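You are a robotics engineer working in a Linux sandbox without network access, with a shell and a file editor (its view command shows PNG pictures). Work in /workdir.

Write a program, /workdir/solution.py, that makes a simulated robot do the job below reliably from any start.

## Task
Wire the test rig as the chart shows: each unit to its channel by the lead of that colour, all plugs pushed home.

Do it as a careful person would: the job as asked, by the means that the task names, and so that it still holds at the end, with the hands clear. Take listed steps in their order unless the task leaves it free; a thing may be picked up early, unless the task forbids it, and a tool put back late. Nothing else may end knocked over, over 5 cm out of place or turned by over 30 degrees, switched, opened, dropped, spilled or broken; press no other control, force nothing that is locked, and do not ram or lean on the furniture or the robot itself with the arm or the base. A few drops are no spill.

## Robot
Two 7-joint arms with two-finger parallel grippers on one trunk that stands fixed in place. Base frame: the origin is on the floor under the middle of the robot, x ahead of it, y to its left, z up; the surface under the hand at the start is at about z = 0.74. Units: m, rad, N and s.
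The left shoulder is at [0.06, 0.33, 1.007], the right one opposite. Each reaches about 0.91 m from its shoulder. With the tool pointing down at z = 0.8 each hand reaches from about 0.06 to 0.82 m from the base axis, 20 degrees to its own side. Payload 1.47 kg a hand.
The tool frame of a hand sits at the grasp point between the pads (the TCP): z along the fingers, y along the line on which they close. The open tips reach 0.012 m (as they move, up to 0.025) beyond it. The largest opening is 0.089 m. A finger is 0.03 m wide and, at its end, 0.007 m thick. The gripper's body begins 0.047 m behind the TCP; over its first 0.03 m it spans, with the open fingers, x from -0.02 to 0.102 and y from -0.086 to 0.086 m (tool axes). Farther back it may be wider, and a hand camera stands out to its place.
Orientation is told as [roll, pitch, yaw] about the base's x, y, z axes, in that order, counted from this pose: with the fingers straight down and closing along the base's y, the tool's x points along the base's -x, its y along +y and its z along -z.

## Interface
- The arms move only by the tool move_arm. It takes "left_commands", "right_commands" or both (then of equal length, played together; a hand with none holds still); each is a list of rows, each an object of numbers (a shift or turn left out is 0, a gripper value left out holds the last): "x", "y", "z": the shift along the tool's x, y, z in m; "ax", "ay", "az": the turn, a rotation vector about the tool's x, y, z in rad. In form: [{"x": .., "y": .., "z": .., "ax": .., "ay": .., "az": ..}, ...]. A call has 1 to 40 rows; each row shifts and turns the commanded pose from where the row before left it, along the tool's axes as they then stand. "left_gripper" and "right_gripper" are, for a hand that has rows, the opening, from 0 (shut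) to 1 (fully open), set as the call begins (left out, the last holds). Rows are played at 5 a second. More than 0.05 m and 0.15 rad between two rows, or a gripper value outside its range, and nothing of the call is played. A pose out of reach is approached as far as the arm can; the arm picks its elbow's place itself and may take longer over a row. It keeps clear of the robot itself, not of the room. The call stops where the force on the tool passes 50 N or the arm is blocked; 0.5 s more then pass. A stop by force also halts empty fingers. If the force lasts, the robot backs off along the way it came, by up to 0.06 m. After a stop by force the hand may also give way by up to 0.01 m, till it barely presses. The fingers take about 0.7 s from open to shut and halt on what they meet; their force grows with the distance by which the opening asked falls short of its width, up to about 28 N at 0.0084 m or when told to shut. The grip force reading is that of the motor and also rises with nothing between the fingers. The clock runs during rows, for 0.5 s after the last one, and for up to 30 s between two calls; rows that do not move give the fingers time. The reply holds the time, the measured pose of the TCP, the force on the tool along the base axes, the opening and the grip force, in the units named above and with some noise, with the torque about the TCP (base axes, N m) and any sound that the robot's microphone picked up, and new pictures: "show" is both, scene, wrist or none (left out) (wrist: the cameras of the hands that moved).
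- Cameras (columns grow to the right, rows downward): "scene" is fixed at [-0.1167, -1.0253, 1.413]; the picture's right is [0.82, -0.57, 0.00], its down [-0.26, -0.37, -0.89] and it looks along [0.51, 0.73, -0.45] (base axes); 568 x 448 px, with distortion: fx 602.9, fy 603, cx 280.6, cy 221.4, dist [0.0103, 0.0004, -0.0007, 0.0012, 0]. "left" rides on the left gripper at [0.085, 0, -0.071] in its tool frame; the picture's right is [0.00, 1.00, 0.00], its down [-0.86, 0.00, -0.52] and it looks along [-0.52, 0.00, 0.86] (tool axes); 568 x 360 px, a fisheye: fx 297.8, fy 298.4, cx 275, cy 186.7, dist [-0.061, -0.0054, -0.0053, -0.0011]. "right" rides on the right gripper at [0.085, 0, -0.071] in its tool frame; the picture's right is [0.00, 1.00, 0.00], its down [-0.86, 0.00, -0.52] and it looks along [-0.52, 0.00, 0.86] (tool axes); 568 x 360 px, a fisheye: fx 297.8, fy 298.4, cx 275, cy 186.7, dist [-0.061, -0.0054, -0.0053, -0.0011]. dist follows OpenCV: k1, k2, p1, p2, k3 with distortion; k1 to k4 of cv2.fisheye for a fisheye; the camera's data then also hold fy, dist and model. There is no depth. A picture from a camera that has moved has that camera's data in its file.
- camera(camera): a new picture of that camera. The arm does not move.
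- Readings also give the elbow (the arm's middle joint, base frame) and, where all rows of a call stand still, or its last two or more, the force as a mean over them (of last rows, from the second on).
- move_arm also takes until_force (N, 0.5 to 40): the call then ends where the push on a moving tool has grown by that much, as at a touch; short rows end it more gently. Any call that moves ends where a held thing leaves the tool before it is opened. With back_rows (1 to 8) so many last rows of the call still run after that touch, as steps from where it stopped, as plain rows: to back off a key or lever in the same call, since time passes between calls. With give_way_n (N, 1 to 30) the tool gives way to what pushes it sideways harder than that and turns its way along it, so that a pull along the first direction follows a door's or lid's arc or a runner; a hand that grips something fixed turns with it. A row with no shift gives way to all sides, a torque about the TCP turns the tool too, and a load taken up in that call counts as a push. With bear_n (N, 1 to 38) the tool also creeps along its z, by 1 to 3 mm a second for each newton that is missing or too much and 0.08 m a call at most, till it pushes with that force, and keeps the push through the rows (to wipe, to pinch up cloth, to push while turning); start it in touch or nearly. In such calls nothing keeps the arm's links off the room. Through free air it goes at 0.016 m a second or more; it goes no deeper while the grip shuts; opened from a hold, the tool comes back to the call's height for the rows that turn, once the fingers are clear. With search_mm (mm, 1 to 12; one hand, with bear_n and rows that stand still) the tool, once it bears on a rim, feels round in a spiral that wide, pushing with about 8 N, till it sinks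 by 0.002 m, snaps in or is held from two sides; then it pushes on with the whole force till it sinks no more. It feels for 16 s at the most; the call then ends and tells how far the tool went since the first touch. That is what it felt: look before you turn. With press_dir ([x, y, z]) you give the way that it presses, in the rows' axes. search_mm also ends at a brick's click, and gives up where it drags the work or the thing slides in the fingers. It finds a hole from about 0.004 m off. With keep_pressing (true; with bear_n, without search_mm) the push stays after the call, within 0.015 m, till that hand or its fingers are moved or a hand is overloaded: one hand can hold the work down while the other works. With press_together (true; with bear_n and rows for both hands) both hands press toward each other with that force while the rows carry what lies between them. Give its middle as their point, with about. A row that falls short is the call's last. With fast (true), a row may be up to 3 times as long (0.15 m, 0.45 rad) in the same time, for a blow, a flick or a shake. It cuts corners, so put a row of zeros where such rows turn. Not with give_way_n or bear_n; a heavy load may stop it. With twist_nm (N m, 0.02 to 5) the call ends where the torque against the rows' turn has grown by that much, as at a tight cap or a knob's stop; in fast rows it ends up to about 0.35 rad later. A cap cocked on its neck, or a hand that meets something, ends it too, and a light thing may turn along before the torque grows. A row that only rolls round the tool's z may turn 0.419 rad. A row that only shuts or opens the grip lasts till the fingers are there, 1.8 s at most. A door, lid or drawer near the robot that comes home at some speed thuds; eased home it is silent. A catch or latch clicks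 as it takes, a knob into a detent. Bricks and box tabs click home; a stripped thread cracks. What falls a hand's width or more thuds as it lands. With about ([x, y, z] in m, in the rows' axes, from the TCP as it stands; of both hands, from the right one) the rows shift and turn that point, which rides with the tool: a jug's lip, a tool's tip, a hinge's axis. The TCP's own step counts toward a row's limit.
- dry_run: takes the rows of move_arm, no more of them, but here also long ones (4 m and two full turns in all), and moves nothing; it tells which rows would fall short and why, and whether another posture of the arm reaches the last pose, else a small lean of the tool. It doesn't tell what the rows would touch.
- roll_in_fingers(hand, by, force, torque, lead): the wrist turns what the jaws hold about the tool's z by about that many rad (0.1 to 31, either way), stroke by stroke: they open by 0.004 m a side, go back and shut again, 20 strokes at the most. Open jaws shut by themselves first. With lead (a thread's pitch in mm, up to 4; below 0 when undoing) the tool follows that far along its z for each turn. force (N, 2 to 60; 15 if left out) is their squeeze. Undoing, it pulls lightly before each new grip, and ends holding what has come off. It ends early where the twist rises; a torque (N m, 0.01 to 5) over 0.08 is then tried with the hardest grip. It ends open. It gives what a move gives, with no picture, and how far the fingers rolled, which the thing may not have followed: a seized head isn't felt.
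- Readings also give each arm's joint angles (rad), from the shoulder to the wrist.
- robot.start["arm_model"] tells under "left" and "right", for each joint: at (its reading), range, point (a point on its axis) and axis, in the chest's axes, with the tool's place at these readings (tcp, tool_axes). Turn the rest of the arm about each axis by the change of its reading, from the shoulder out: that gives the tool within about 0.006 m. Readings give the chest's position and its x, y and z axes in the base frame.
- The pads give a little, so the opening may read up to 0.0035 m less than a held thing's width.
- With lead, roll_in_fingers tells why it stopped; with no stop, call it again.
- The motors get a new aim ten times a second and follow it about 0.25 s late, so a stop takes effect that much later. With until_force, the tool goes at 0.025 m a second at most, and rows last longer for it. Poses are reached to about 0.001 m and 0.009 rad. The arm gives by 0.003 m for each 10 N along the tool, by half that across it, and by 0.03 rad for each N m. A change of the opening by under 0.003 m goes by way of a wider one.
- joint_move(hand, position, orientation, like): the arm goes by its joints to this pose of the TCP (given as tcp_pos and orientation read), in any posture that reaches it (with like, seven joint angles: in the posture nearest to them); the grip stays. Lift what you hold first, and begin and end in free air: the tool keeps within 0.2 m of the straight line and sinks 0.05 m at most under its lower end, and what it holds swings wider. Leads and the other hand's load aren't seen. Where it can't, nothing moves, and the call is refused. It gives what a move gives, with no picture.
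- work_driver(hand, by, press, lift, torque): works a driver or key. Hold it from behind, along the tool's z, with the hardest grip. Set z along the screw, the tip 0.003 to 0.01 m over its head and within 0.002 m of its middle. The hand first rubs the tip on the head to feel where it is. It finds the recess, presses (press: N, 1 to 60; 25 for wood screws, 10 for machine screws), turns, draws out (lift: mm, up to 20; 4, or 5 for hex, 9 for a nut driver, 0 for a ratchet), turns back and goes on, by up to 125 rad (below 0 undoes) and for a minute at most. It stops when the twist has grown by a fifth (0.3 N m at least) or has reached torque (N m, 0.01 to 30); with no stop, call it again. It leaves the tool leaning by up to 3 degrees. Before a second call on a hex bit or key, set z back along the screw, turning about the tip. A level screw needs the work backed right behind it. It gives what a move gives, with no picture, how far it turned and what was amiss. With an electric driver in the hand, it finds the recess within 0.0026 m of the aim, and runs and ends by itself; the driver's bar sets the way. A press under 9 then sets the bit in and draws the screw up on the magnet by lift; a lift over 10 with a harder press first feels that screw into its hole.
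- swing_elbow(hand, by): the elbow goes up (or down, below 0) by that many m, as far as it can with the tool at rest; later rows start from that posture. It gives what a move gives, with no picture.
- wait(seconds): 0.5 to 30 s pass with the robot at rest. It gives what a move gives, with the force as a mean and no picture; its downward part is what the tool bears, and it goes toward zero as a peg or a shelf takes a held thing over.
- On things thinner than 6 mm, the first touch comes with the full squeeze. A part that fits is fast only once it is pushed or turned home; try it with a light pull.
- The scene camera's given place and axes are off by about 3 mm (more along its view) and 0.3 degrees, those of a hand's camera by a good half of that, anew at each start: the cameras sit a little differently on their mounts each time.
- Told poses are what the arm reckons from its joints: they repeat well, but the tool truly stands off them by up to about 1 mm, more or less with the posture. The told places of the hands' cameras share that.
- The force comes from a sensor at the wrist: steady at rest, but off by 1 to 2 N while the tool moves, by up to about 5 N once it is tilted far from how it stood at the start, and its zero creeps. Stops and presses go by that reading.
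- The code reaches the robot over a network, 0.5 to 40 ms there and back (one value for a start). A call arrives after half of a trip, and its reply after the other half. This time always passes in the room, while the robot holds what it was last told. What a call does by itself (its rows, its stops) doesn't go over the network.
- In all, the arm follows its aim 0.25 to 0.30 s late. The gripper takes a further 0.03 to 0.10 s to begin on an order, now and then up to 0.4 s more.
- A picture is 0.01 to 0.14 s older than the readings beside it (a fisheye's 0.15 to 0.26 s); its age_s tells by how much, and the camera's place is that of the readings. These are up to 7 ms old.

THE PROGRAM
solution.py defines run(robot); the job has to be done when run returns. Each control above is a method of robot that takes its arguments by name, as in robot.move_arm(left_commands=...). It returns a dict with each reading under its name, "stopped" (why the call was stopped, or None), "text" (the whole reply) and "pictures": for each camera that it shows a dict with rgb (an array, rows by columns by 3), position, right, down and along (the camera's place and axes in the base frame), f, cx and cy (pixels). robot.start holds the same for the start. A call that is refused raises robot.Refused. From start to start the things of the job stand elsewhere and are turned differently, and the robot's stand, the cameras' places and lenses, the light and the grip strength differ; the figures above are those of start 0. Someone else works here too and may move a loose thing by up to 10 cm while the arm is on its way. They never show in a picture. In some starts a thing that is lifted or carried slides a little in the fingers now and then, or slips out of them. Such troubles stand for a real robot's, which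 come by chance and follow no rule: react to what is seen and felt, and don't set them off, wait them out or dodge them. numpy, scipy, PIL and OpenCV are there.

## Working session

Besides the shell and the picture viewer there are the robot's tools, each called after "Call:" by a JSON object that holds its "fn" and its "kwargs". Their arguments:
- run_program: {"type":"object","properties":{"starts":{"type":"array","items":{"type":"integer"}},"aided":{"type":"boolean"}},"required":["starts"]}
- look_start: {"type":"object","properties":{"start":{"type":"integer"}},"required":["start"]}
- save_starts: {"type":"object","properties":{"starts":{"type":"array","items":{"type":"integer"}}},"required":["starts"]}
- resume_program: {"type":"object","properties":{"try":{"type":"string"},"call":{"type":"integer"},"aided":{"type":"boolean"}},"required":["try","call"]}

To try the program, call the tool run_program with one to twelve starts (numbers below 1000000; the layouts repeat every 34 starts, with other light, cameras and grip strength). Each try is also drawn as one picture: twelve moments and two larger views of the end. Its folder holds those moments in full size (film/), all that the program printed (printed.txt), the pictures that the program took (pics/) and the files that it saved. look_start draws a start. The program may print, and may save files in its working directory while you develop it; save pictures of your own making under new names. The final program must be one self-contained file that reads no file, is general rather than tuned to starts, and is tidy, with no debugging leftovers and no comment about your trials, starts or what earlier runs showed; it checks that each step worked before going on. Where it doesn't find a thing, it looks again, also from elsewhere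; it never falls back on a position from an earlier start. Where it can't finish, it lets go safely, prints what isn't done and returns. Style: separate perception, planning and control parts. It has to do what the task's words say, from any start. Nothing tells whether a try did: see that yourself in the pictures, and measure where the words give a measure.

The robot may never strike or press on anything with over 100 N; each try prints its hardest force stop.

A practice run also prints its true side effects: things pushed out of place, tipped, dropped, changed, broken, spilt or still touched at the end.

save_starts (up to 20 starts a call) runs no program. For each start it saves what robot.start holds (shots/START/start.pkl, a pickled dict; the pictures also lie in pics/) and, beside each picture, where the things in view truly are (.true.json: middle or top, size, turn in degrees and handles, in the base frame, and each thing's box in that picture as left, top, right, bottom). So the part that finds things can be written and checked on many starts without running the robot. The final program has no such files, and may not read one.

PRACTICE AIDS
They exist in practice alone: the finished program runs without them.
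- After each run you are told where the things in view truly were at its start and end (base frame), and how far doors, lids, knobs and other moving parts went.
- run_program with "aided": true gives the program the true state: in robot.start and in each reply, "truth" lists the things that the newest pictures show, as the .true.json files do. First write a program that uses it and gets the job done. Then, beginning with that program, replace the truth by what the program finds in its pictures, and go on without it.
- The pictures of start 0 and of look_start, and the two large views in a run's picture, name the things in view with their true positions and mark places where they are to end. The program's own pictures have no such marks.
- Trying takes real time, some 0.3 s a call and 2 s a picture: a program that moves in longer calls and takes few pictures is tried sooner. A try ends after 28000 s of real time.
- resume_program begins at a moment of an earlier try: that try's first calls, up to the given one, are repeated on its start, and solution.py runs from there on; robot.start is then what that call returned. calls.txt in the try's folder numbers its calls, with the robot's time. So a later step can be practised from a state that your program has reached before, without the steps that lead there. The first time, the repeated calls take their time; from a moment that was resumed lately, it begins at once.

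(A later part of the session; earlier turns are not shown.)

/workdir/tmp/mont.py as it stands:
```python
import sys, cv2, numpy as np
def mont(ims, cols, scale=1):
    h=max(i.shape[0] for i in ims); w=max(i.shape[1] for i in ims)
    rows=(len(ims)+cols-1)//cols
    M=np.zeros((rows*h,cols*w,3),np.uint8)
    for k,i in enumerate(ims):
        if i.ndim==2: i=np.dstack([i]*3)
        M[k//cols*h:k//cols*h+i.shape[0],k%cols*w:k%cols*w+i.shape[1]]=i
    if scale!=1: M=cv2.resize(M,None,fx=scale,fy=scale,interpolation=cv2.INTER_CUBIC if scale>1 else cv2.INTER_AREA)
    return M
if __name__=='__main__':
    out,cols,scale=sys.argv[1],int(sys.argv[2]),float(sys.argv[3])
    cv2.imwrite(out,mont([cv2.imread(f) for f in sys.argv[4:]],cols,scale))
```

View /workdir/tmp/c.png

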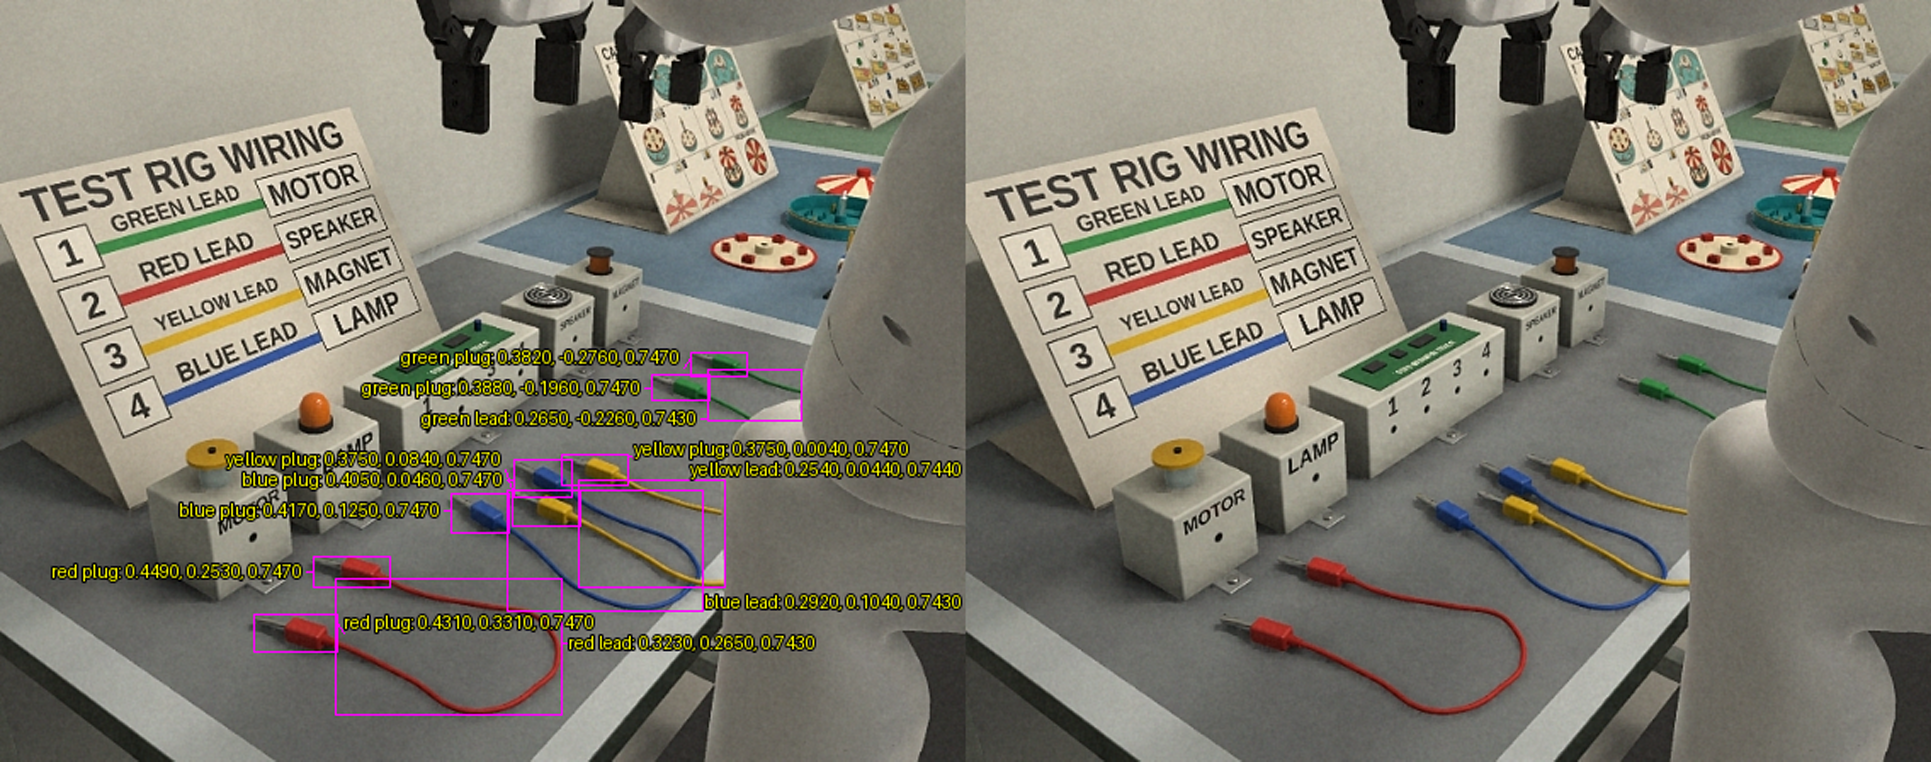

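```bash
cd /workdir; mkdir -p dev; cat > dev/base.py <<'E'
import numpy as np, pickle, time
from scipy.spatial.transform import Rotation as Rot
R0=np.diag([-1.,1.,-1.])
def ori(roll=0,pitch=0,yaw=0): return Rot.from_euler('xyz',[roll,pitch,yaw]).as_matrix()@R0
class B:
    def __init__(s,robot):
        s.r=robot; s.last=robot.start; s.n=0
    def pose(s,h): return np.array(s.last[h+'_tcp_pos']),ori(*s.last[h+'_orientation'])
    def rows(s,p0,Ra,p1,Rb,step=0.04,ast=0.13):
        rv=Rot.from_matrix(Ra.T@Rb).as_rotvec()
        n=max(1,int(np.ceil(max(np.linalg.norm(p1-p0)/step,np.linalg.norm(rv)/ast))))
        out=[];R=Ra
        for i in range(n):
            d=R.T@(p1-p0)/n
            out.append(dict(zip(('x','y','z','ax','ay','az'),map(float,(*d,*(rv/n))))))
            R=R@Rot.from_rotvec(rv/n).as_matrix()
        return out
    def move(s,h,rows,grip=None,**k):
        if grip is not None: k[h+'_gripper']=grip
        s.last=s.r.move_arm(**{h+'_commands':rows},**k); return s.last
    def go(s,h,p,R=None,step=0.04,**k):
        p0,Ra=s.pose(h)
        return s.move(h,s.rows(p0,Ra,np.array(p,float),Ra if R is None else R,step),**k)
    def rep(s,h,tag=''):
        l=s.last; print(tag,'t',l['t'],l[h+'_tcp_pos'],l[h+'_orientation'],'F',l[h+'_ft_force'],'T',l[h+'_torque'],'op',l[h+'_opening'],l[h+'_gripper_force'],l['stopped'],l.get('sound'))
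    def snap(s,cam,tag=''):
        r=s.r.camera(camera=cam); p=r['pictures'][cam]
        pickle.dump(dict(pic=p,read={k:v for k,v in s.last.items() if k!='pictures'},cam=cam,r={k:v for k,v in r.items() if k!='pictures'}),open(f'snap_{s.n:03d}_{tag}.pkl','wb')); s.n+=1
        return r
E
cat dev/base.py > solution.py; cat >> solution.py <<'E'
def run(robot):
    b=B(robot)
    t0=time.time()
    print(robot.start.get('truth'))
    b.go('right',[0.35,-0.45,1.05]); b.rep('right')
    for p,pitch in [([0.50,0.15,0.95],-0.4),([0.50,0.0,0.95],-0.4),([0.5,-0.05,1.0],-0.7),([0.56,0.20,0.86],-0.4),([0.56,0.10,0.86],-0.4),([0.56,-0.05,0.86],-0.4),([0.58,-0.05,0.81],0),([0.58,0.1,0.81],0),([0.58,0.2,0.81],0),([0.52,0.19,0.80],0),([0.48,0.19,0.78],0)]:
        b.go('left',p,ori(0,pitch,0)); b.rep('left',str(p))
        r=b.snap('left'); print(time.time()-t0)
    print(r['text']); print(r.keys()); print(r.get('truth'))
    print(b.last['text'])
    b.go('left',[0.49,0.19,0.82],ori(0,0,0))
    b.go('left',[0.49,0.15,0.82],ori(0,0,-1.57))
    b.go('left',[0.49,0.15,0.785],ori(0,0,-1.57))
    b.snap('left'); b.snap('scene')
    b.go('left',[0.49,0.15,0.85],ori(0,0,0))
    for g in (0.6,0.4,0.3,0.17,0):
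        b.move('left',[{}],grip=g); b.rep('left'); b.snap('left','g')
E
```

```text
(no output)
```

Call:
{"fn": "run_program", "kwargs": {"starts": [0], "aided": true}}

```text
start 0: the program ran to its end; ended at 30 s after 39 calls; force stops 0; side effects: none; picture: runs/004_start0/film.png
truly, at the start (base frame, m): red lead middle [0.369, 0.139, 0.743]; red plug middle [0.485, 0.191, 0.747], turned -84.0 degrees; red plug middle [0.493, 0.111, 0.747], turned -84.0 degrees; blue lead middle [0.411, -0.055, 0.743]; blue plug middle [0.506, 0.029, 0.747], turned -64.0 degrees; blue plug middle [0.538, -0.044, 0.747], turned -69.0 degrees; yellow lead middle [0.417, -0.155, 0.744]; yellow plug middle [0.546, -0.147, 0.747], turned -101.0 degrees; yellow plug middle [0.524, -0.201, 0.747], turned -95.0 degrees; green lead middle [0.342, -0.368, 0.743]; green plug middle [0.444, -0.293, 0.747], turned -72.0 degrees; green plug middle [0.469, -0.369, 0.747], turned -72.0 degrees; wiring chart middle [0.848, -0.038, 0.873], turned -91.0 degrees
truly, at the end (base frame, m): red lead middle [0.369, 0.139, 0.743]; red plug middle [0.485, 0.191, 0.747], turned -84.0 degrees; red plug middle [0.493, 0.111, 0.747], turned -84.0 degrees; blue lead middle [0.411, -0.055, 0.743]; blue plug middle [0.506, 0.029, 0.747], turned -64.0 degrees; blue plug middle [0.538, -0.044, 0.747], turned -69.0 degrees; yellow lead middle [0.417, -0.155, 0.744]; yellow plug middle [0.546, -0.147, 0.747], turned -101.0 degrees; yellow plug middle [0.524, -0.201, 0.747], turned -95.0 degrees; green lead middle [0.342, -0.368, 0.743]; green plug middle [0.444, -0.293, 0.747], turned -72.0 degrees; green plug middle [0.469, -0.369, 0.747], turned -72.0 degrees; pony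 middle [0.397, -0.674, 0.787], turned -90.0 degrees; pony middle [0.447, -0.674, 0.787], turned -90.0 degrees; pony middle [0.397, -0.74, 0.787], turned -90.0 degrees; wiring chart middle [0.848, -0.038, 0.873], turned -91.0 degrees
ow plug', 'centre': [0.524, -0.201, 0.747], 'size': [0.015, 0.015, 0.07], 'yaw': -95.0, 'tilt': 90, 'foot_top_z': [0.74, 0.755]}, {'name': 'green lead', 'centre': [0.342, -0.368, 0.743], 'corners': [[0.279, -0.35, 0.742], [0.298, -0.415, 0.742], [0.437, -0.379, 0.747], [0.413, -0.303, 0.747]], 'top_z': 0.747}, {'name': 'green plug', 'centre': [0.444, -0.293, 0.747], 'size': [0.015, 0.015, 0.07], 'yaw': -72.0, 'tilt': 90, 'foot_top_z': [0.74, 0.755]}, {'name': 'green plug', 'centre': [0.469, -0.369, 0.747], 'size': [0.015, 0.015, 0.07], 'yaw': -72.0, 'tilt': 90, 'foot_top_z': [0.74, 0.755]}, {'name': 'pony', 'centre': [0.397, -0.674, 0.787], 'size': [0.048, 0.012, 0.084], 'yaw': -90.0, 'tilt': 0, 'foot_top_z': [0.745, 0.829]}, {'name': 'pony', 'centre': [0.447, -0.674, 0.787], 'size': [0.048, 0.012, 0.084], 'yaw': -90.0, 'tilt': 0, 'foot_top_z': [0.745, 0.829]}, {'name': 'pony', 'centre': [0.397, -0.74, 0.787], 'size': [0.048, 0.012, 0.084], 'yaw': -90.0, 'tilt': 0, 'foot_top_z': [0.745, 0.829]}, {'name': 'pony', 'centre': [0.447, -0.74, 0.787], 'size': [0.048, 0.012, 0.084], 'yaw': -90.0, 'tilt': 0, 'foot_top_z': [0.745, 0.829]}]
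t: 17.6
left_tcp_pos: [0.48, 0.1907, 0.7803]
left_orientation: [-0.007, 0.0, -0.007]
left_ft_force: [0.0, 0.5, 0.1]
left_torque: [-0.06, 0.0, 0.01]
left_opening: 0.0887
left_gripper_force: 0.0
left_joint angles: [-0.305, 0.298, 0.607, 2.342, -0.304, 0.571, -2.609]
left_elbow: [0.1898, 0.3399, 1.274]
right_tcp_pos: [0.3494, -0.4499, 1.0497]
right_orientation: [0.0, 0.0, 0.0]
right_ft_force: [0.1, 0.1, 0.1]
right_torque: [-0.01, 0.0, 0.01]
right_opening: 0.0887
right_gripper_force: 0.0
right_joint angles: [0.976, -1.079, -0.801, 2.255, -0.698, 1.747, -2.768]
right_elbow: [-0.044, -0.5509, 1.178]
left joints allow a turn about the tool's z of: [0.873, -6.283]
chest position: [-0.0001, 0.0001, 1.0071]
chest axes: [[1.0, 0.0, 0.0], [0.0, 1.0, 0.0], [0.0, 0.0, 1.0]]
 t 26.4 [0.4897, 0.15, 0.8505] [0.002, 0.0, -0.002] F [0.0, 0.4, -0.1] T [-0.06, 0.01, 0.0] op 0.0527 0.1 None None
 t 27.5 [0.4897, 0.15, 0.8504] [0.002, 0.0, -0.002] F [-0.1, 0.5, 0.0] T [-0.07, -0.01, 0.0] op 0.036 0.0 None None
 t 28.5 [0.4897, 0.15, 0.8504] [0.002, 0.0, -0.002] F [-0.2, 0.4, -0.1] T [-0.05, -0.03, 0.01] op 0.0268 0.1 None None
 t 29.4 [0.4897, 0.15, 0.8505] [0.002, 0.0, -0.002] F [0.0, 0.3, -0.1] T [-0.04, 0.0, 0.0] op 0.0148 0.1 None None
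 t 30.4 [0.4897, 0.15, 0.8505] [0.002, 0.0, -0.002] F [-0.1, 0.3, 0.0] T [-0.04, -0.01, 0.0] op 0.0 22.9 None None
```

```bash
cd /workdir; ls runs/004_start0 runs/004_start0/pics; cut -c1-250 runs/004_start0/printed.txt | head -40; python3 tmp/mont.py tmp/a.png 3 1.15 $(ls runs/004_start0/pics/*.png | tail -n +4 | head -12)
```

```text
runs/004_start0:
calls.txt
film
film.png
pics
printed.txt
snap_000_.pkl
snap_001_.pkl
snap_002_.pkl
snap_003_.pkl
snap_004_.pkl
snap_005_.pkl
snap_006_.pkl
snap_007_.pkl
snap_008_.pkl
snap_009_.pkl
snap_010_.pkl
snap_011_.pkl
snap_012_.pkl
snap_013_g.pkl
snap_014_g.pkl
snap_015_g.pkl
snap_016_g.pkl
snap_017_g.pkl
solution.py

runs/004_start0/pics:
000_left.json
000_left.png
000_right.json
000_right.png
000_scene.json
000_scene.png
003_left.json
003_left.png
005_left.json
005_left.png
008_left.json
008_left.png
010_left.json
010_left.png
012_left.json
012_left.png
015_left.json
015_left.png
017_left.json
017_left.png
019_left.json
019_left.png
021_left.json
021_left.png
024_left.json
024_left.png
026_left.json
026_left.png
031_left.json
031_left.png
032_scene.json
032_scene.png
035_left.json
035_left.png
037_left.json
037_left.png
040_left.json
040_left.png
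042_left.json
042_left.png
044_left.json
044_left.png
[{'name': 'red lead', 'centre': [0.369, 0.139, 0.743], 'corners': [[0.317, 0.177, 0.742], [0.321, 0.094, 0.742], [0.46, 0.108, 0.747], [0.452, 0.188, 0.747]], 'top_z': 0.747}, {'name': 'red plug', 'centre': [0.485, 0.191, 0.747], 'size': [0.015, 0.01
 t 1.8 [0.3493, -0.4502, 1.0496] [0.003, -0.002, 0.002] F [0.1, 0.2, 0.1] T [-0.04, 0.02, 0.01] op 0.0887 0.0 None None
[0.5, 0.15, 0.95] t 3.1 [0.5004, 0.1501, 0.9502] [-0.002, -0.395, 0.0] F [0.4, -0.7, 1.4] T [0.1, 0.15, 0.04] op 0.0887 0.1 None None
4.46463418006897
[0.5, 0.0, 0.95] t 4.4 [0.5002, 0.0002, 0.9497] [0.005, -0.4, 0.0] F [0.1, -0.8, 0.8] T [0.11, 0.07, 0.05] op 0.0887 0.0 None None
7.0418860912323
[0.5, -0.05, 1.0] t 5.6 [0.4996, -0.0501, 1.0004] [-0.014, -0.703, 0.01] F [1.0, -1.4, 2.0] T [0.16, 0.31, 0.13] op 0.0887 0.1 None None
9.648438453674316
[0.56, 0.2, 0.86] t 7.8 [0.5604, 0.2004, 0.8611] [0.009, -0.401, -0.007] F [0.0, -0.7, 0.9] T [0.08, 0.07, 0.04] op 0.0887 0.0 None None
12.992523193359375
[0.56, 0.1, 0.86] t 8.9 [0.5603, 0.101, 0.8602] [0.002, -0.398, 0.003] F [0.5, -0.8, 0.8] T [0.11, 0.11, 0.04] op 0.0887 0.0 None None
15.242909669876099
[0.56, -0.05, 0.86] t 11.0 [0.5599, -0.0494, 0.8599] [-0.005, -0.401, -0.004] F [-0.1, -0.7, 0.9] T [0.1, 0.05, 0.04] op 0.0887 0.0 None None
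18.746663808822632
[0.58, -0.05, 0.81] t 12.4 [0.5808, -0.0506, 0.8116] [-0.002, -0.001, 0.003] F [-0.1, -0.4, 0.5] T [0.05, -0.01, 0.0] op 0.0887 0.1 None None
21.25396704673767
[0.58, 0.1, 0.81] t 13.7 [0.5792, 0.0996, 0.8097] [0.0, -0.003, 0.0] F [-0.5, -0.2, -0.1] T [0.02, -0.05, 0.01] op 0.0887 0.1 None None
23.680894136428833
[0.58, 0.2, 0.81] t 15.0 [0.5805, 0.2017, 0.8104] [0.003, 0.0, 0.002] F [-0.3, 0.1, -0.3] T [0.01, -0.02, 0.01] op 0.0887 0.0 None None
25.959423065185547
[0.52, 0.19, 0.8] t 16.7 [0.5197, 0.1878, 0.8001] [0.005, 0.002, 0.002] F [0.0, 0.1, 0.1] T [-0.01, 0.0, 0.0] op 0.0887 0.1 None None
28.927963495254517
[0.48, 0.19, 0.78] t 17.6 [0.48, 0.1907, 0.7803] [-0.007, 0.0, -0.007] F [0.0, 0.5, 0.1] T [-0.06, 0.0, 0.01] op 0.0887 0.0 None None
30.694321393966675
taken
dict_keys(['stopped', 'text', 'taken', 'truth', 'pictures'])
[{'name': 'red lead', 'centre': [0.369, 0.139, 0.743], 'corners': [[0.317, 0.177, 0.742], [0.321, 0.094, 0.742], [0.46, 0.108, 0.747], [0.452, 0.188, 0.747]], 'top_z': 0.747}, {'name': 'red plug', 'centre': [0.485, 0.191, 0.747], 'size': [0.015, 0.01
t: 17.6
left_tcp_pos: [0.48, 0.1907, 0.7803]
left_orientation: [-0.007, 0.0, -0.007]
left_ft_force: [0.0, 0.5, 0.1]
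left_torque: [-0.06, 0.0, 0.01]
left_opening: 0.0887
left_gripper_force: 0.0
left_joint angles: [-0.305, 0.298, 0.607, 2.342, -0.304, 0.571, -2.609]
left_elbow: [0.1898, 0.3399, 1.274]
right_tcp_pos: [0.3494, -0.4499, 1.0497]
right_orientation: [0.0, 0.0, 0.0]
right_ft_force: [0.1, 0.1, 0.1]
right_torque: [-0.01, 0.0, 0.01]
```

View /workdir/tmp/a.png

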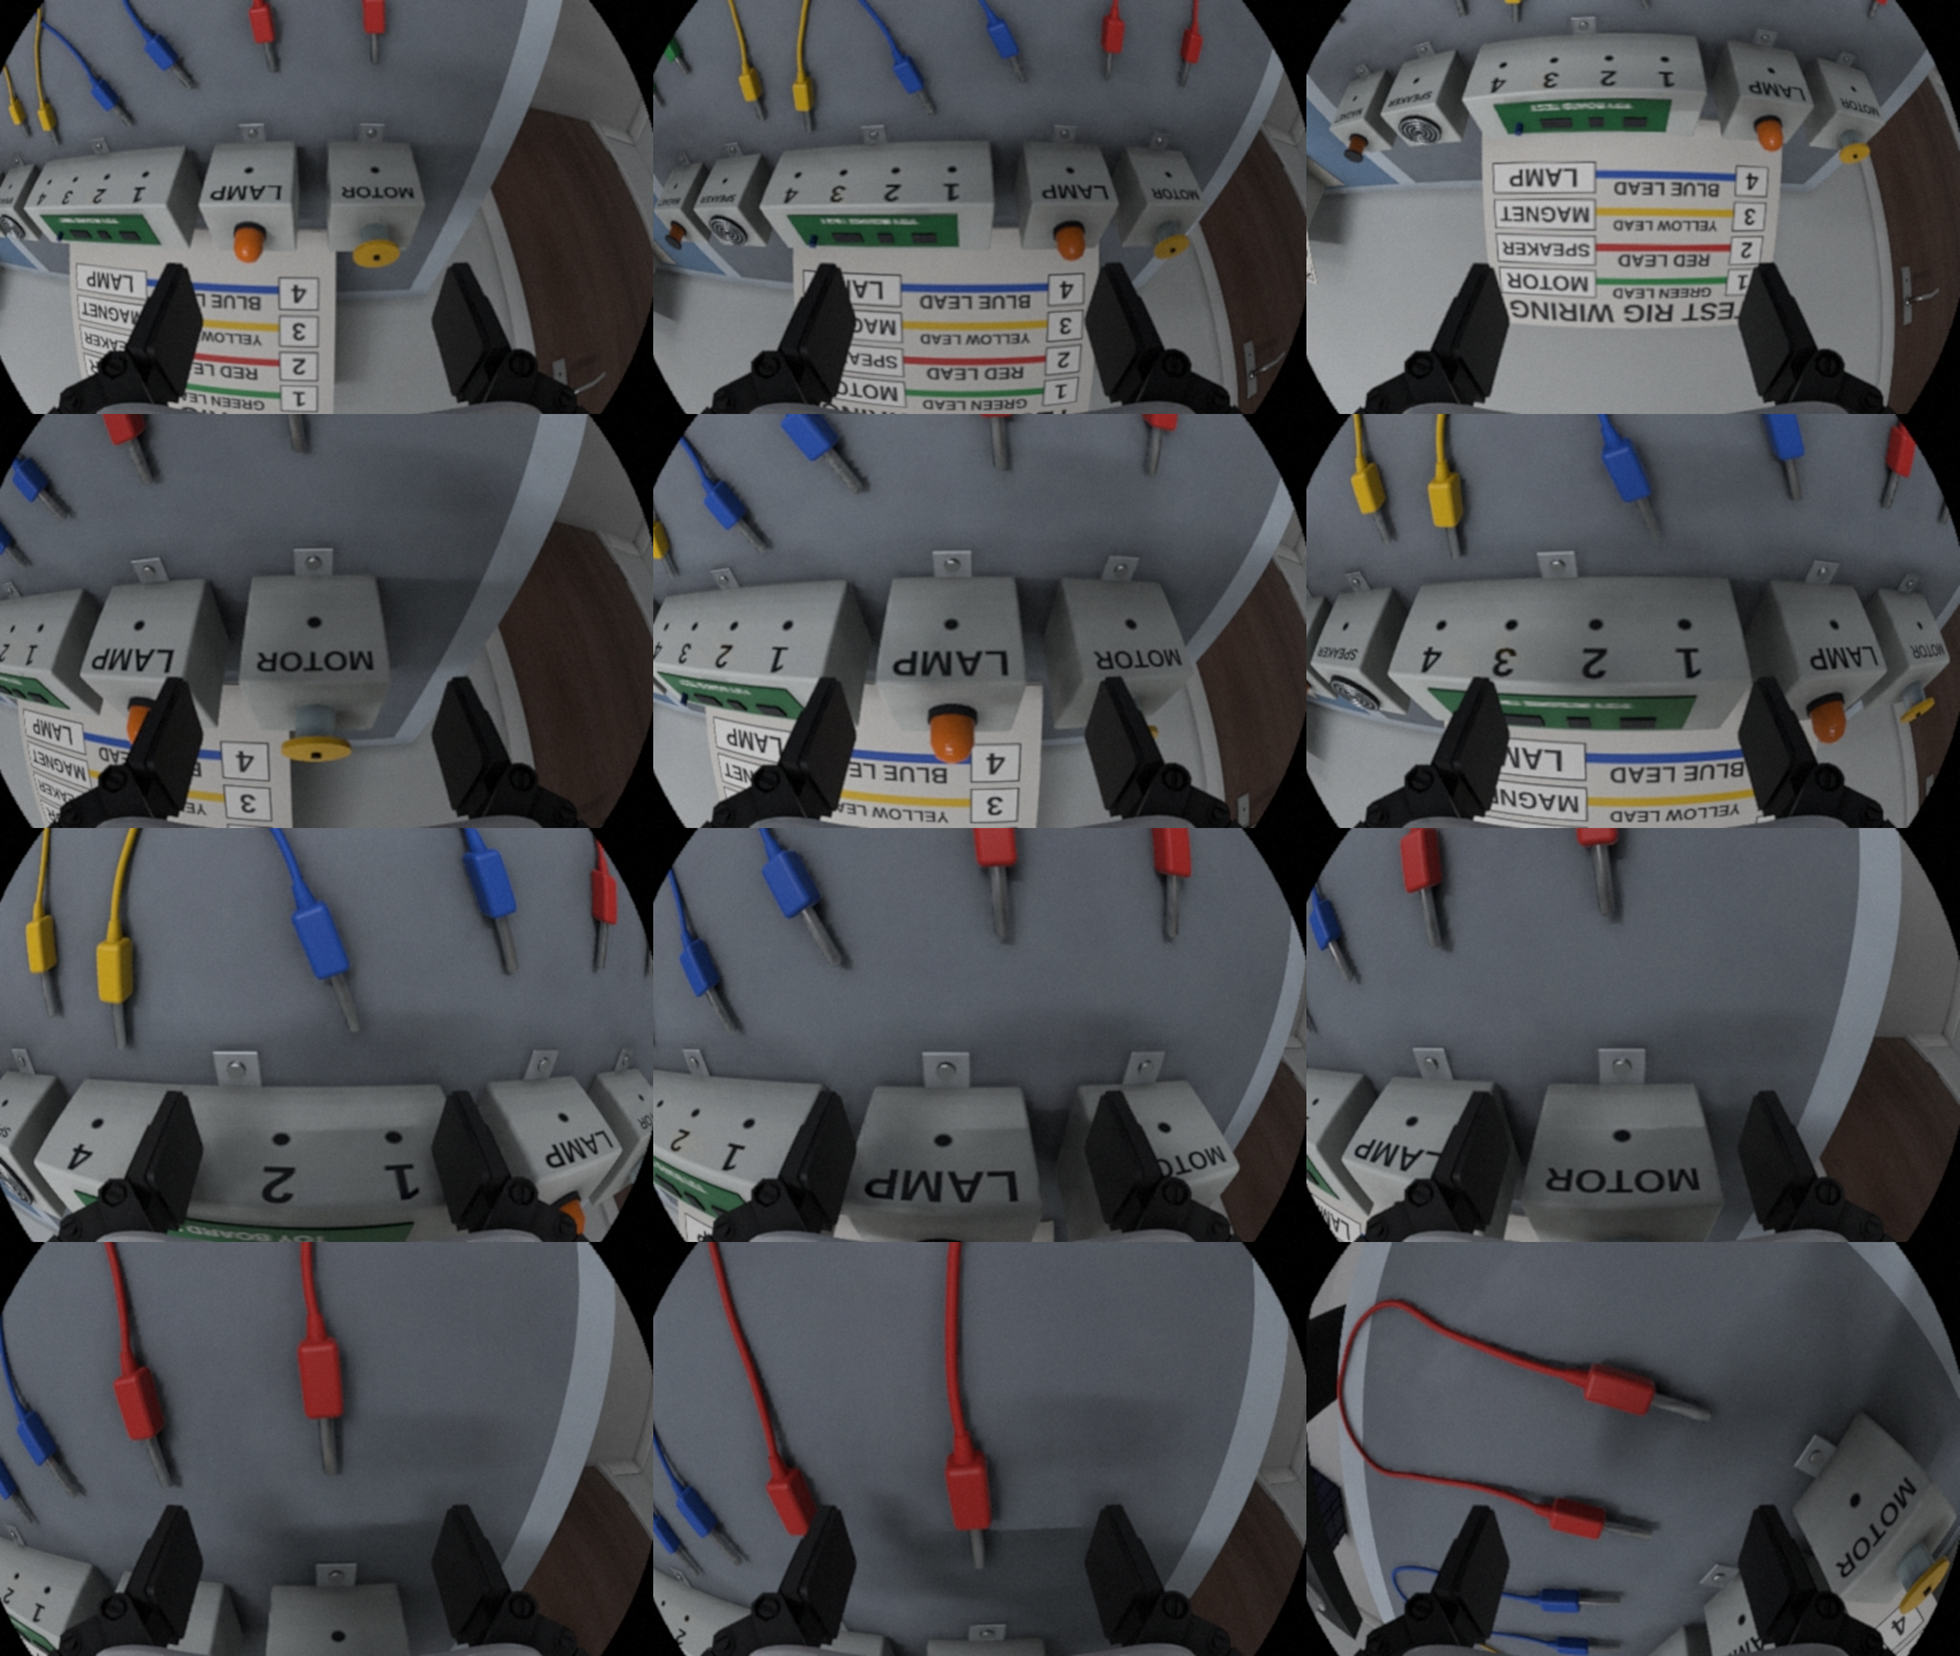

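```bash
cd /workdir; cat > dev/cam.py <<'E'
import numpy as np, cv2, pickle, glob, json
from scipy.spatial.transform import Rotation as Rot
class View:
    def __init__(s,p):
        s.rgb=np.asarray(p['rgb']); s.pos=np.array(p['position'],float)
        s.R=np.array([p['right'],p['down'],p['along']],float)
        s.f=np.array([p['f'],p.get('fy',p['f'])]); s.c=np.array([p['cx'],p['cy']]); s.k=np.array(p['dist']); s.fish=p['model']=='fisheye'
    def proj(s,P):
        q=(np.asarray(P,float)-s.pos)@s.R.T
        if s.fish:
            r=np.hypot(q[...,0],q[...,1])+1e-12; th=np.arctan2(r,q[...,2]); t2=th*th
            d=th*(1+t2*(s.k[0]+t2*(s.k[1]+t2*(s.k[2]+t2*s.k[3]))))
            return q[...,:2]*(d/r)[...,None]*s.f+s.c
        x=q[...,0]/q[...,2];y=q[...,1]/q[...,2];r2=x*x+y*y;k=s.k
        g=1+r2*(k[0]+r2*(k[1]+r2*k[4]))
        return np.stack([x*g+2*k[2]*x*y+k[3]*(r2+2*x*x),y*g+k[2]*(r2+2*y*y)+2*k[3]*x*y],-1)*s.f+s.c
    def ray(s,uv):
        m=(np.asarray(uv,float)-s.c)/s.f; d=np.linalg.norm(m,axis=-1)+1e-12; th=d.copy()
        for _ in range(12):
            t2=th*th; th=d/(1+t2*(s.k[0]+t2*(s.k[1]+t2*(s.k[2]+t2*s.k[3]))))
        return np.concatenate([m*(np.sin(th)/d)[...,None],np.cos(th)[...,None]],-1)@s.R
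    def plane(s,o,u,v,nu,nv,res):
        a,b=np.meshgrid(np.arange(nu)*res,np.arange(nv)*res)
        P=np.array(o)+a[...,None]*np.array(u)+b[...,None]*np.array(v)
        m=s.proj(P).astype(np.float32)
        return cv2.remap(s.rgb,m[...,0],m[...,1],cv2.INTER_CUBIC)
def load(run,i):
    d=pickle.load(open(glob.glob(f'{run}/snap_{i:03d}_*.pkl')[0],'rb')); v=View(d['pic']); v.read=d['read']; v.d=d; return v
def loadpng(f):
    p=json.load(open(f[:-4]+'.json')); p['rgb']=cv2.imread(f)[...,::-1].copy(); return p
def tri(os_,ds):
    A=np.zeros((3,3));b=np.zeros(3)
    for o,d in zip(os_,ds):
        M=np.eye(3)-np.outer(d,d);A+=M;b+=M@o
    return np.linalg.solve(A,b)
def dot(v,uv,r=8):
    g=v.rgb.astype(float).mean(2)
    for _ in range(3):
        x,y=np.round(uv).astype(int); w=g[y-r:y+r+1,x-r:x+r+1]
        bg=np.percentile(w,75); lo=w.min(); m=np.clip((bg-w)/(bg-lo)-0.3,0,None)
        yy,xx=np.mgrid[y-r:y+r+1,x-r:x+r+1]; uv=np.array([(xx*m).sum(),(yy*m).sum()])/m.sum()
    return uv
E
cat > tmp/m1.py <<'E'
import sys; sys.path[:0]=['dev','tmp']
from cam import *; from mont import mont
np.set_printoptions(precision=4,suppress=True)
V=[load('runs/004_start0',i) for i in range(18)]
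def px(x,y): 
    x/=1.15;y/=1.15; return int(y//360*3+x//568),np.array([x%568,y%360])
obs={'motor':[(375,170),(1164,169),(1845,90),(314,622),(1131,623),(1622,1135),(1164,1127),(338,1636),(1855,1499)],
'lamp':[(252,170),(1070,170),(1771,70),(139,625),(951,624),(1833,624),(943,1139),(563,1117),(1413,1133)],
'1':[(948,170),(1664,59),(788,625),(1684,624),(394,1137),(748,1123)],
'2':[(895,171),(1609,58),(734,625),(1595,624),(281,1138)],
'3':[(843,171),(1553,60),(1511,624)],'4':[(798,171),(1503,65),(1441,625),(97,1123)],'spk':[(725,172),(1417,80),(1346,625)]}
for k,o in obs.items():
    o=[px(*a) for a in o]; o=[(i,dot(V[i],uv)) for i,uv in o]
    P=tri([V[i].pos for i,_ in o],[V[i].ray(uv) for i,uv in o])
    print(k,P,[tuple(np.round(V[i].proj(P)-uv,1).tolist()) for i,uv in o])
for v in V[:12]:
    R=Rot.from_euler('xyz',v.read['left_orientation']).as_matrix()@np.diag([-1,1,-1.])
    print(R.T@(v.pos-v.read['left_tcp_pos']),(v.R@R).ravel())
cv2.imwrite('tmp/a.png',mont([v.rgb[...,::-1] for v in V[12:18]],3,1.1))
E
python3 tmp/m1.py; cat runs/004_start0/calls.txt | head -20
```

```text
motor [0.608  0.2004 0.776 ] [(-0.4, -0.4), (-0.2, -0.2), (0.1, -0.4), (1.5, -0.4), (-0.4, -0.3), (-2.7, 2.8), (1.0, 0.5), (0.5, -0.7), (0.4, -0.1)]
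lamp [0.6075 0.0899 0.7768] [(-0.6, -0.4), (-0.5, -0.6), (0.2, -0.7), (0.8, -0.8), (-0.9, -0.6), (-0.3, 0.6), (4.5, 0.9), (-0.3, 0.3), (-1.9, 2.4)]
1 [ 0.6065 -0.0153  0.7784] [(-1.2, -0.6), (0.1, -0.8), (-2.2, -0.1), (-0.0, 1.1), (1.9, -0.1), (3.0, 1.9)]
2 [ 0.6096 -0.0655  0.7762] [(-1.0, -0.2), (-0.3, -0.4), (0.3, -0.2), (-0.3, 1.0), (2.5, 0.3)]
3 [ 0.6138 -0.1171  0.7727] [(-0.3, -0.1), (-0.4, -0.1), (1.2, 0.3)]
4 [ 0.6055 -0.1632  0.7804] [(-1.4, -0.4), (0.2, -0.7), (-0.0, 1.8), (2.2, 0.3)]
spk [ 0.6092 -0.2703  0.7775] [(-0.8, -0.2), (0.1, -0.5), (1.0, 1.0)]
[ 0.0857 -0.0003 -0.0701] [ 0.0016  1.     -0.0014 -0.8558  0.0007 -0.5173 -0.5173  0.002   0.8558]
[ 0.0854 -0.0003 -0.0701] [ 0.0012  1.     -0.0002 -0.8556  0.0009 -0.5177 -0.5177  0.0008  0.8556]
[ 0.0861 -0.0004 -0.0707] [ 0.0014  1.     -0.0008 -0.8552  0.0009 -0.5183 -0.5183  0.0014  0.8552]
[ 0.0857 -0.0002 -0.0701] [ 0.0014  1.      0.0005 -0.8555  0.0015 -0.5178 -0.5178  0.0003  0.8555]
[ 0.0853 -0.0004 -0.0706] [ 0.0002  1.      0.0001 -0.8561  0.0002 -0.5169 -0.5168 -0.      0.856 ]
[ 0.0857  0.     -0.0704] [ 0.0019  1.     -0.     -0.8551  0.0015 -0.5183 -0.5183  0.0009  0.8552]
[ 0.0856 -0.0004 -0.0697] [ 0.001   1.     -0.0008 -0.8557  0.0003 -0.5173 -0.5173  0.0012  0.8557]
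[ 0.0853 -0.0001 -0.0703] [ 0.0009  1.      0.0009 -0.8556  0.0013 -0.5176 -0.5176 -0.0004  0.8556]
[ 0.0854  0.0002 -0.0701] [ 0.0011  1.     -0.0004 -0.8562  0.0007 -0.5165 -0.5165  0.0008  0.8563]
[ 0.0854 -0.0001 -0.0702] [-0.0004  1.      0.0002 -0.8558 -0.0002 -0.5174 -0.5174 -0.0004  0.8558]
[ 0.0855  0.     -0.0702] [ 0.0009  1.     -0.0002 -0.8554  0.0007 -0.5179 -0.518   0.0006  0.8554]
[ 0.085  -0.0006 -0.0703] [ 0.0008  1.      0.0005 -0.8553  0.0008 -0.518  -0.5181 -0.0001  0.8554]
1 1.8 s move_arm
2 3.1 s move_arm
3 3.1 s camera
4 4.4 s move_arm
5 4.5 s camera
6 5.6 s move_arm
7 5.6 s camera
8 7.8 s move_arm
9 7.8 s camera
10 8.9 s move_arm
11 8.9 s camera
12 11.0 s move_arm
13 11.0 s camera
14 12.4 s move_arm
15 12.4 s camera
16 13.7 s move_arm
17 13.8 s camera
18 15.0 s move_arm
19 15.0 s camera
20 16.7 s move_arm
```

View /workdir/tmp/a.png

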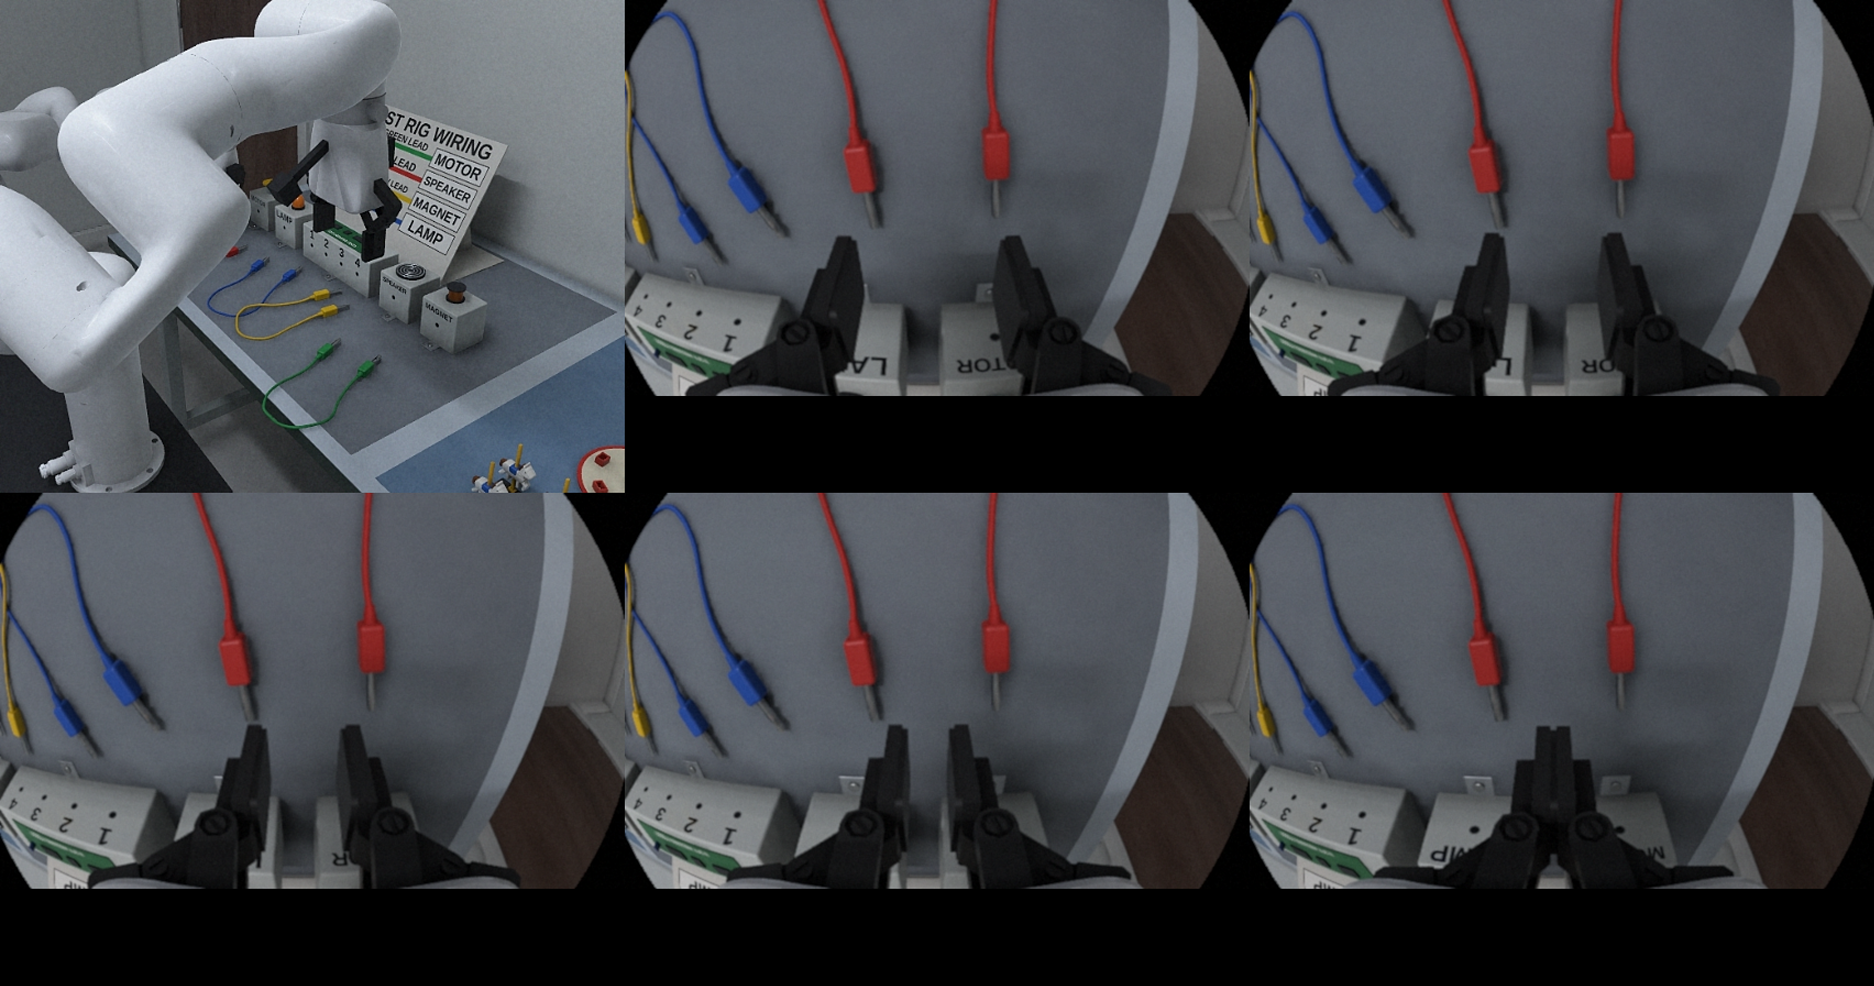

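```bash
cd /workdir; cat >> dev/base.py <<'E'
    def gos(s,h,p,R=None,step=0.04,still=3,**k):
        p0,Ra=s.pose(h)
        return s.move(h,s.rows(p0,Ra,np.array(p,float),Ra if R is None else R,step)+[{}]*still,**k)
E
cat dev/base.py > solution.py; cat >> solution.py <<'E'
def run(robot):
    b=B(robot)
    t0=time.time()
    h='left'
    b.go('right',[0.35,-0.45,1.05]); b.rep('right')
    for p,pitch in [([0.50,0.15,0.95],-0.4),([0.5,-0.05,1.0],-0.7),([0.56,0.20,0.86],-0.4),([0.56,-0.05,0.86],-0.4),([0.58,0.1,0.81],0),([0.58,0.2,0.81],0),([0.52,0.19,0.80],0)]:
        b.gos('left',p,ori(0,pitch,0)); b.rep('left',str(p))
        r=b.snap('left')
    b.gos(h,[0.53,0.15,0.775],ori(),grip=0.16); b.rep(h)
    b.go(h,[0.53,0.15,0.755],ori(),step=0.001,until_force=3); b.rep(h,'touch'); print(b.last['text'])
    b.move(h,[{}]*3); b.rep(h,'still')
    b.gos(h,[0.53,0.15,0.80],ori(),grip=0.4); b.rep(h)
    a=np.radians(6); d=np.array([np.cos(a),np.sin(a),0])
    c=np.array([0.485,0.191,0.747])-0.008*d
    b.gos(h,[c[0],c[1],0.80],ori(0,0,a)); b.rep(h); b.snap(h)
    b.gos(h,[c[0],c[1],0.7665],ori(0,0,a),step=0.01); b.rep(h); b.snap(h)
    b.move(h,[{}],grip=0); b.rep(h); b.snap(h)
    b.gos(h,[c[0],c[1],0.80],ori(0,0,a)); b.rep(h); b.snap(h)
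    b.gos(h,[0.555,0.2004,0.796],ori(0,0,0)); b.rep(h); b.snap(h)
    b.gos('right',[0.52,-0.1,0.9],ori(0,-0.9,1.4)); b.rep('right')
    b.gos('right',[0.54,0.10,0.80],ori(0,-0.9,1.4)); b.rep('right'); b.snap('right'); b.snap('scene')
    print(time.time()-t0)
E
```

```text
(no output)
```

```bash
cd /workdir; sed -i "s/b.gos('right',\[0.54,0.10,0.80\],ori(0,-0.9,1.4))/b.gos('right',[0.54,0.10,0.82],ori(0,-0.7,1.4))/; s/b.gos('right',\[0.52,-0.1,0.9\],ori(0,-0.9,1.4))/b.gos('right',[0.50,-0.1,0.9],ori(0,-0.7,1.4))/" solution.py; tail -4 solution.py
```

```text
    b.gos(h,[0.555,0.2004,0.796],ori(0,0,0)); b.rep(h); b.snap(h)
    b.gos('right',[0.50,-0.1,0.9],ori(0,-0.7,1.4)); b.rep('right')
    b.gos('right',[0.54,0.10,0.82],ori(0,-0.7,1.4)); b.rep('right'); b.snap('right'); b.snap('scene')
    print(time.time()-t0)
```

Call:
{"fn": "run_program", "kwargs": {"starts": [0], "aided": true}}

```text
start 0: the program ran to its end; ended at 35 s after 33 calls; force stops 0; side effects: rig red lead a is still touched; picture: runs/005_start0/film.png
truly, at the start (base frame, m): red lead middle [0.369, 0.139, 0.743]; red plug middle [0.485, 0.191, 0.747], turned -84.0 degrees; red plug middle [0.493, 0.111, 0.747], turned -84.0 degrees; blue lead middle [0.411, -0.055, 0.743]; blue plug middle [0.506, 0.029, 0.747], turned -64.0 degrees; blue plug middle [0.538, -0.044, 0.747], turned -69.0 degrees; yellow lead middle [0.417, -0.155, 0.744]; yellow plug middle [0.546, -0.147, 0.747], turned -101.0 degrees; yellow plug middle [0.524, -0.201, 0.747], turned -95.0 degrees; green lead middle [0.342, -0.368, 0.743]; green plug middle [0.444, -0.293, 0.747], turned -72.0 degrees; green plug middle [0.469, -0.369, 0.747], turned -72.0 degrees; wiring chart middle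 [0.848, -0.038, 0.873], turned -91.0 degrees
truly, at the end (base frame, m): red lead middle [0.414, 0.181, 0.75]; red plug middle [0.563, 0.202, 0.776], turned -90.0 degrees; red plug middle [0.495, 0.109, 0.747], turned -98.0 degrees; blue lead middle [0.411, -0.055, 0.743]; blue plug middle [0.506, 0.029, 0.747], turned -64.0 degrees; blue plug middle [0.538, -0.044, 0.747], turned -69.0 degrees; yellow lead middle [0.417, -0.155, 0.744]; yellow plug middle [0.546, -0.147, 0.747], turned -101.0 degrees; yellow plug middle [0.524, -0.201, 0.747], turned -95.0 degrees; wiring chart middle [0.848, -0.038, 0.873], turned -91.0 degrees
2, 0.5, 0.1] T [-0.07, 0.02, 0.0] op 0.0887 0.1 None None
 t 18.2 [0.5299, 0.1499, 0.7747] [-0.003, 0.003, 0.002] F [-0.1, 0.0, 0.2] T [0.01, -0.02, 0.01] op 0.0144 0.1 None None
touch t 21.1 [0.53, 0.1497, 0.7659] [0.005, 0.0, 0.002] F [-0.5, 0.4, 0.4] T [-0.03, -0.06, 0.01] op 0.0144 0.1 stopped in row 12 (left hand): the force on the tool changed by as much as was asked; the commanded pose now lies on the row's line, as far along as the tool got None
t: 21.1
left_tcp_pos: [0.53, 0.1497, 0.7659]
left_orientation: [0.005, 0.0, 0.002]
left_ft_force: [-0.5, 0.4, 0.4]
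left_torque: [-0.03, -0.06, 0.01]
left_opening: 0.0144
left_gripper_force: 0.1
left_joint angles: [-0.255, 0.534, 0.637, 2.086, -0.511, 0.677, -2.416]
left_elbow: [0.247, 0.3471, 1.2381]
right_tcp_pos: [0.3499, -0.4499, 1.0498]
right_orientation: [0.0, 0.0, 0.0]
right_ft_force: [0.1, -0.1, 0.2]
right_torque: [0.02, 0.02, 0.0]
right_opening: 0.0887
right_gripper_force: 0.0
right_joint angles: [0.984, -1.086, -0.803, 2.253, -0.705, 1.754, -2.761]
right_elbow: [-0.0417, -0.5531, 1.1761]
left joints allow a turn about the tool's z of: [1.047, -6.283]
chest position: [-0.0001, 0.0001, 1.0071]
chest axes: [[1.0, 0.0, 0.0], [0.0, 1.0, 0.0], [0.0, 0.0, 1.0]]
stopped in row 12 (left hand): the force on the tool changed by as much as was asked; the commanded pose now lies on the row's line, as far along as the tool got
still t 22.2 [0.5301, 0.1496, 0.766] [0.005, 0.0, 0.002] F [-0.2, 0.1, 0.2] T [-0.01, -0.01, 0.0] op 0.0144 0.1 None None
 t 23.6 [0.5298, 0.1508, 0.7997] [-0.007, -0.002, -0.007] F [-0.2, -0.2, 0.0] T [0.03, -0.03, 0.0] op 0.0353 0.1 None None
 t 25.1 [0.4773, 0.1898, 0.7998] [0.005, 0.0, 0.11] F [-0.1, 0.1, 0.1] T [-0.01, -0.01, 0.0] op 0.0353 0.0 None None
 t 27.0 [0.4761, 0.1898, 0.7668] [0.0, -0.005, 0.103] F [-0.2, 0.2, 0.0] T [-0.03, -0.02, 0.01] op 0.0353 0.1 None None
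 t 28.2 [0.4765, 0.19, 0.7669] [-0.004, -0.002, 0.103] F [-0.5, 0.2, 0.0] T [-0.03, -0.07, 0.0] op 0.0148 27.4 None None
 t 29.6 [0.4772, 0.1896, 0.8] [0.002, 0.002, 0.103] F [-0.3, -0.1, -0.1] T [0.02, -0.05, 0.0] op 0.0148 28.3 None None
 t 31.1 [0.5549, 0.2009, 0.7958] [0.0, 0.003, 0.007] F [-0.3, 0.1, -0.2] T [-0.01, -0.05, 0.0] op 0.0148 28.0 None None
 t 33.7 [0.4639, -0.1809, 0.9362] [0.104, -0.543, 1.019] F [0.0, -0.1, -1.1] T [0.08, -0.03, 0.01] op 0.0887 0.0 None None
 t 34.9 [0.4818, -0.1091, 0.9076] [0.087, -0.578, 1.096] F [0.1, -0.2, -1.2] T [0.11, -0.02, 0.01] op 0.0887 0.0 None None
69.45608115196228
```

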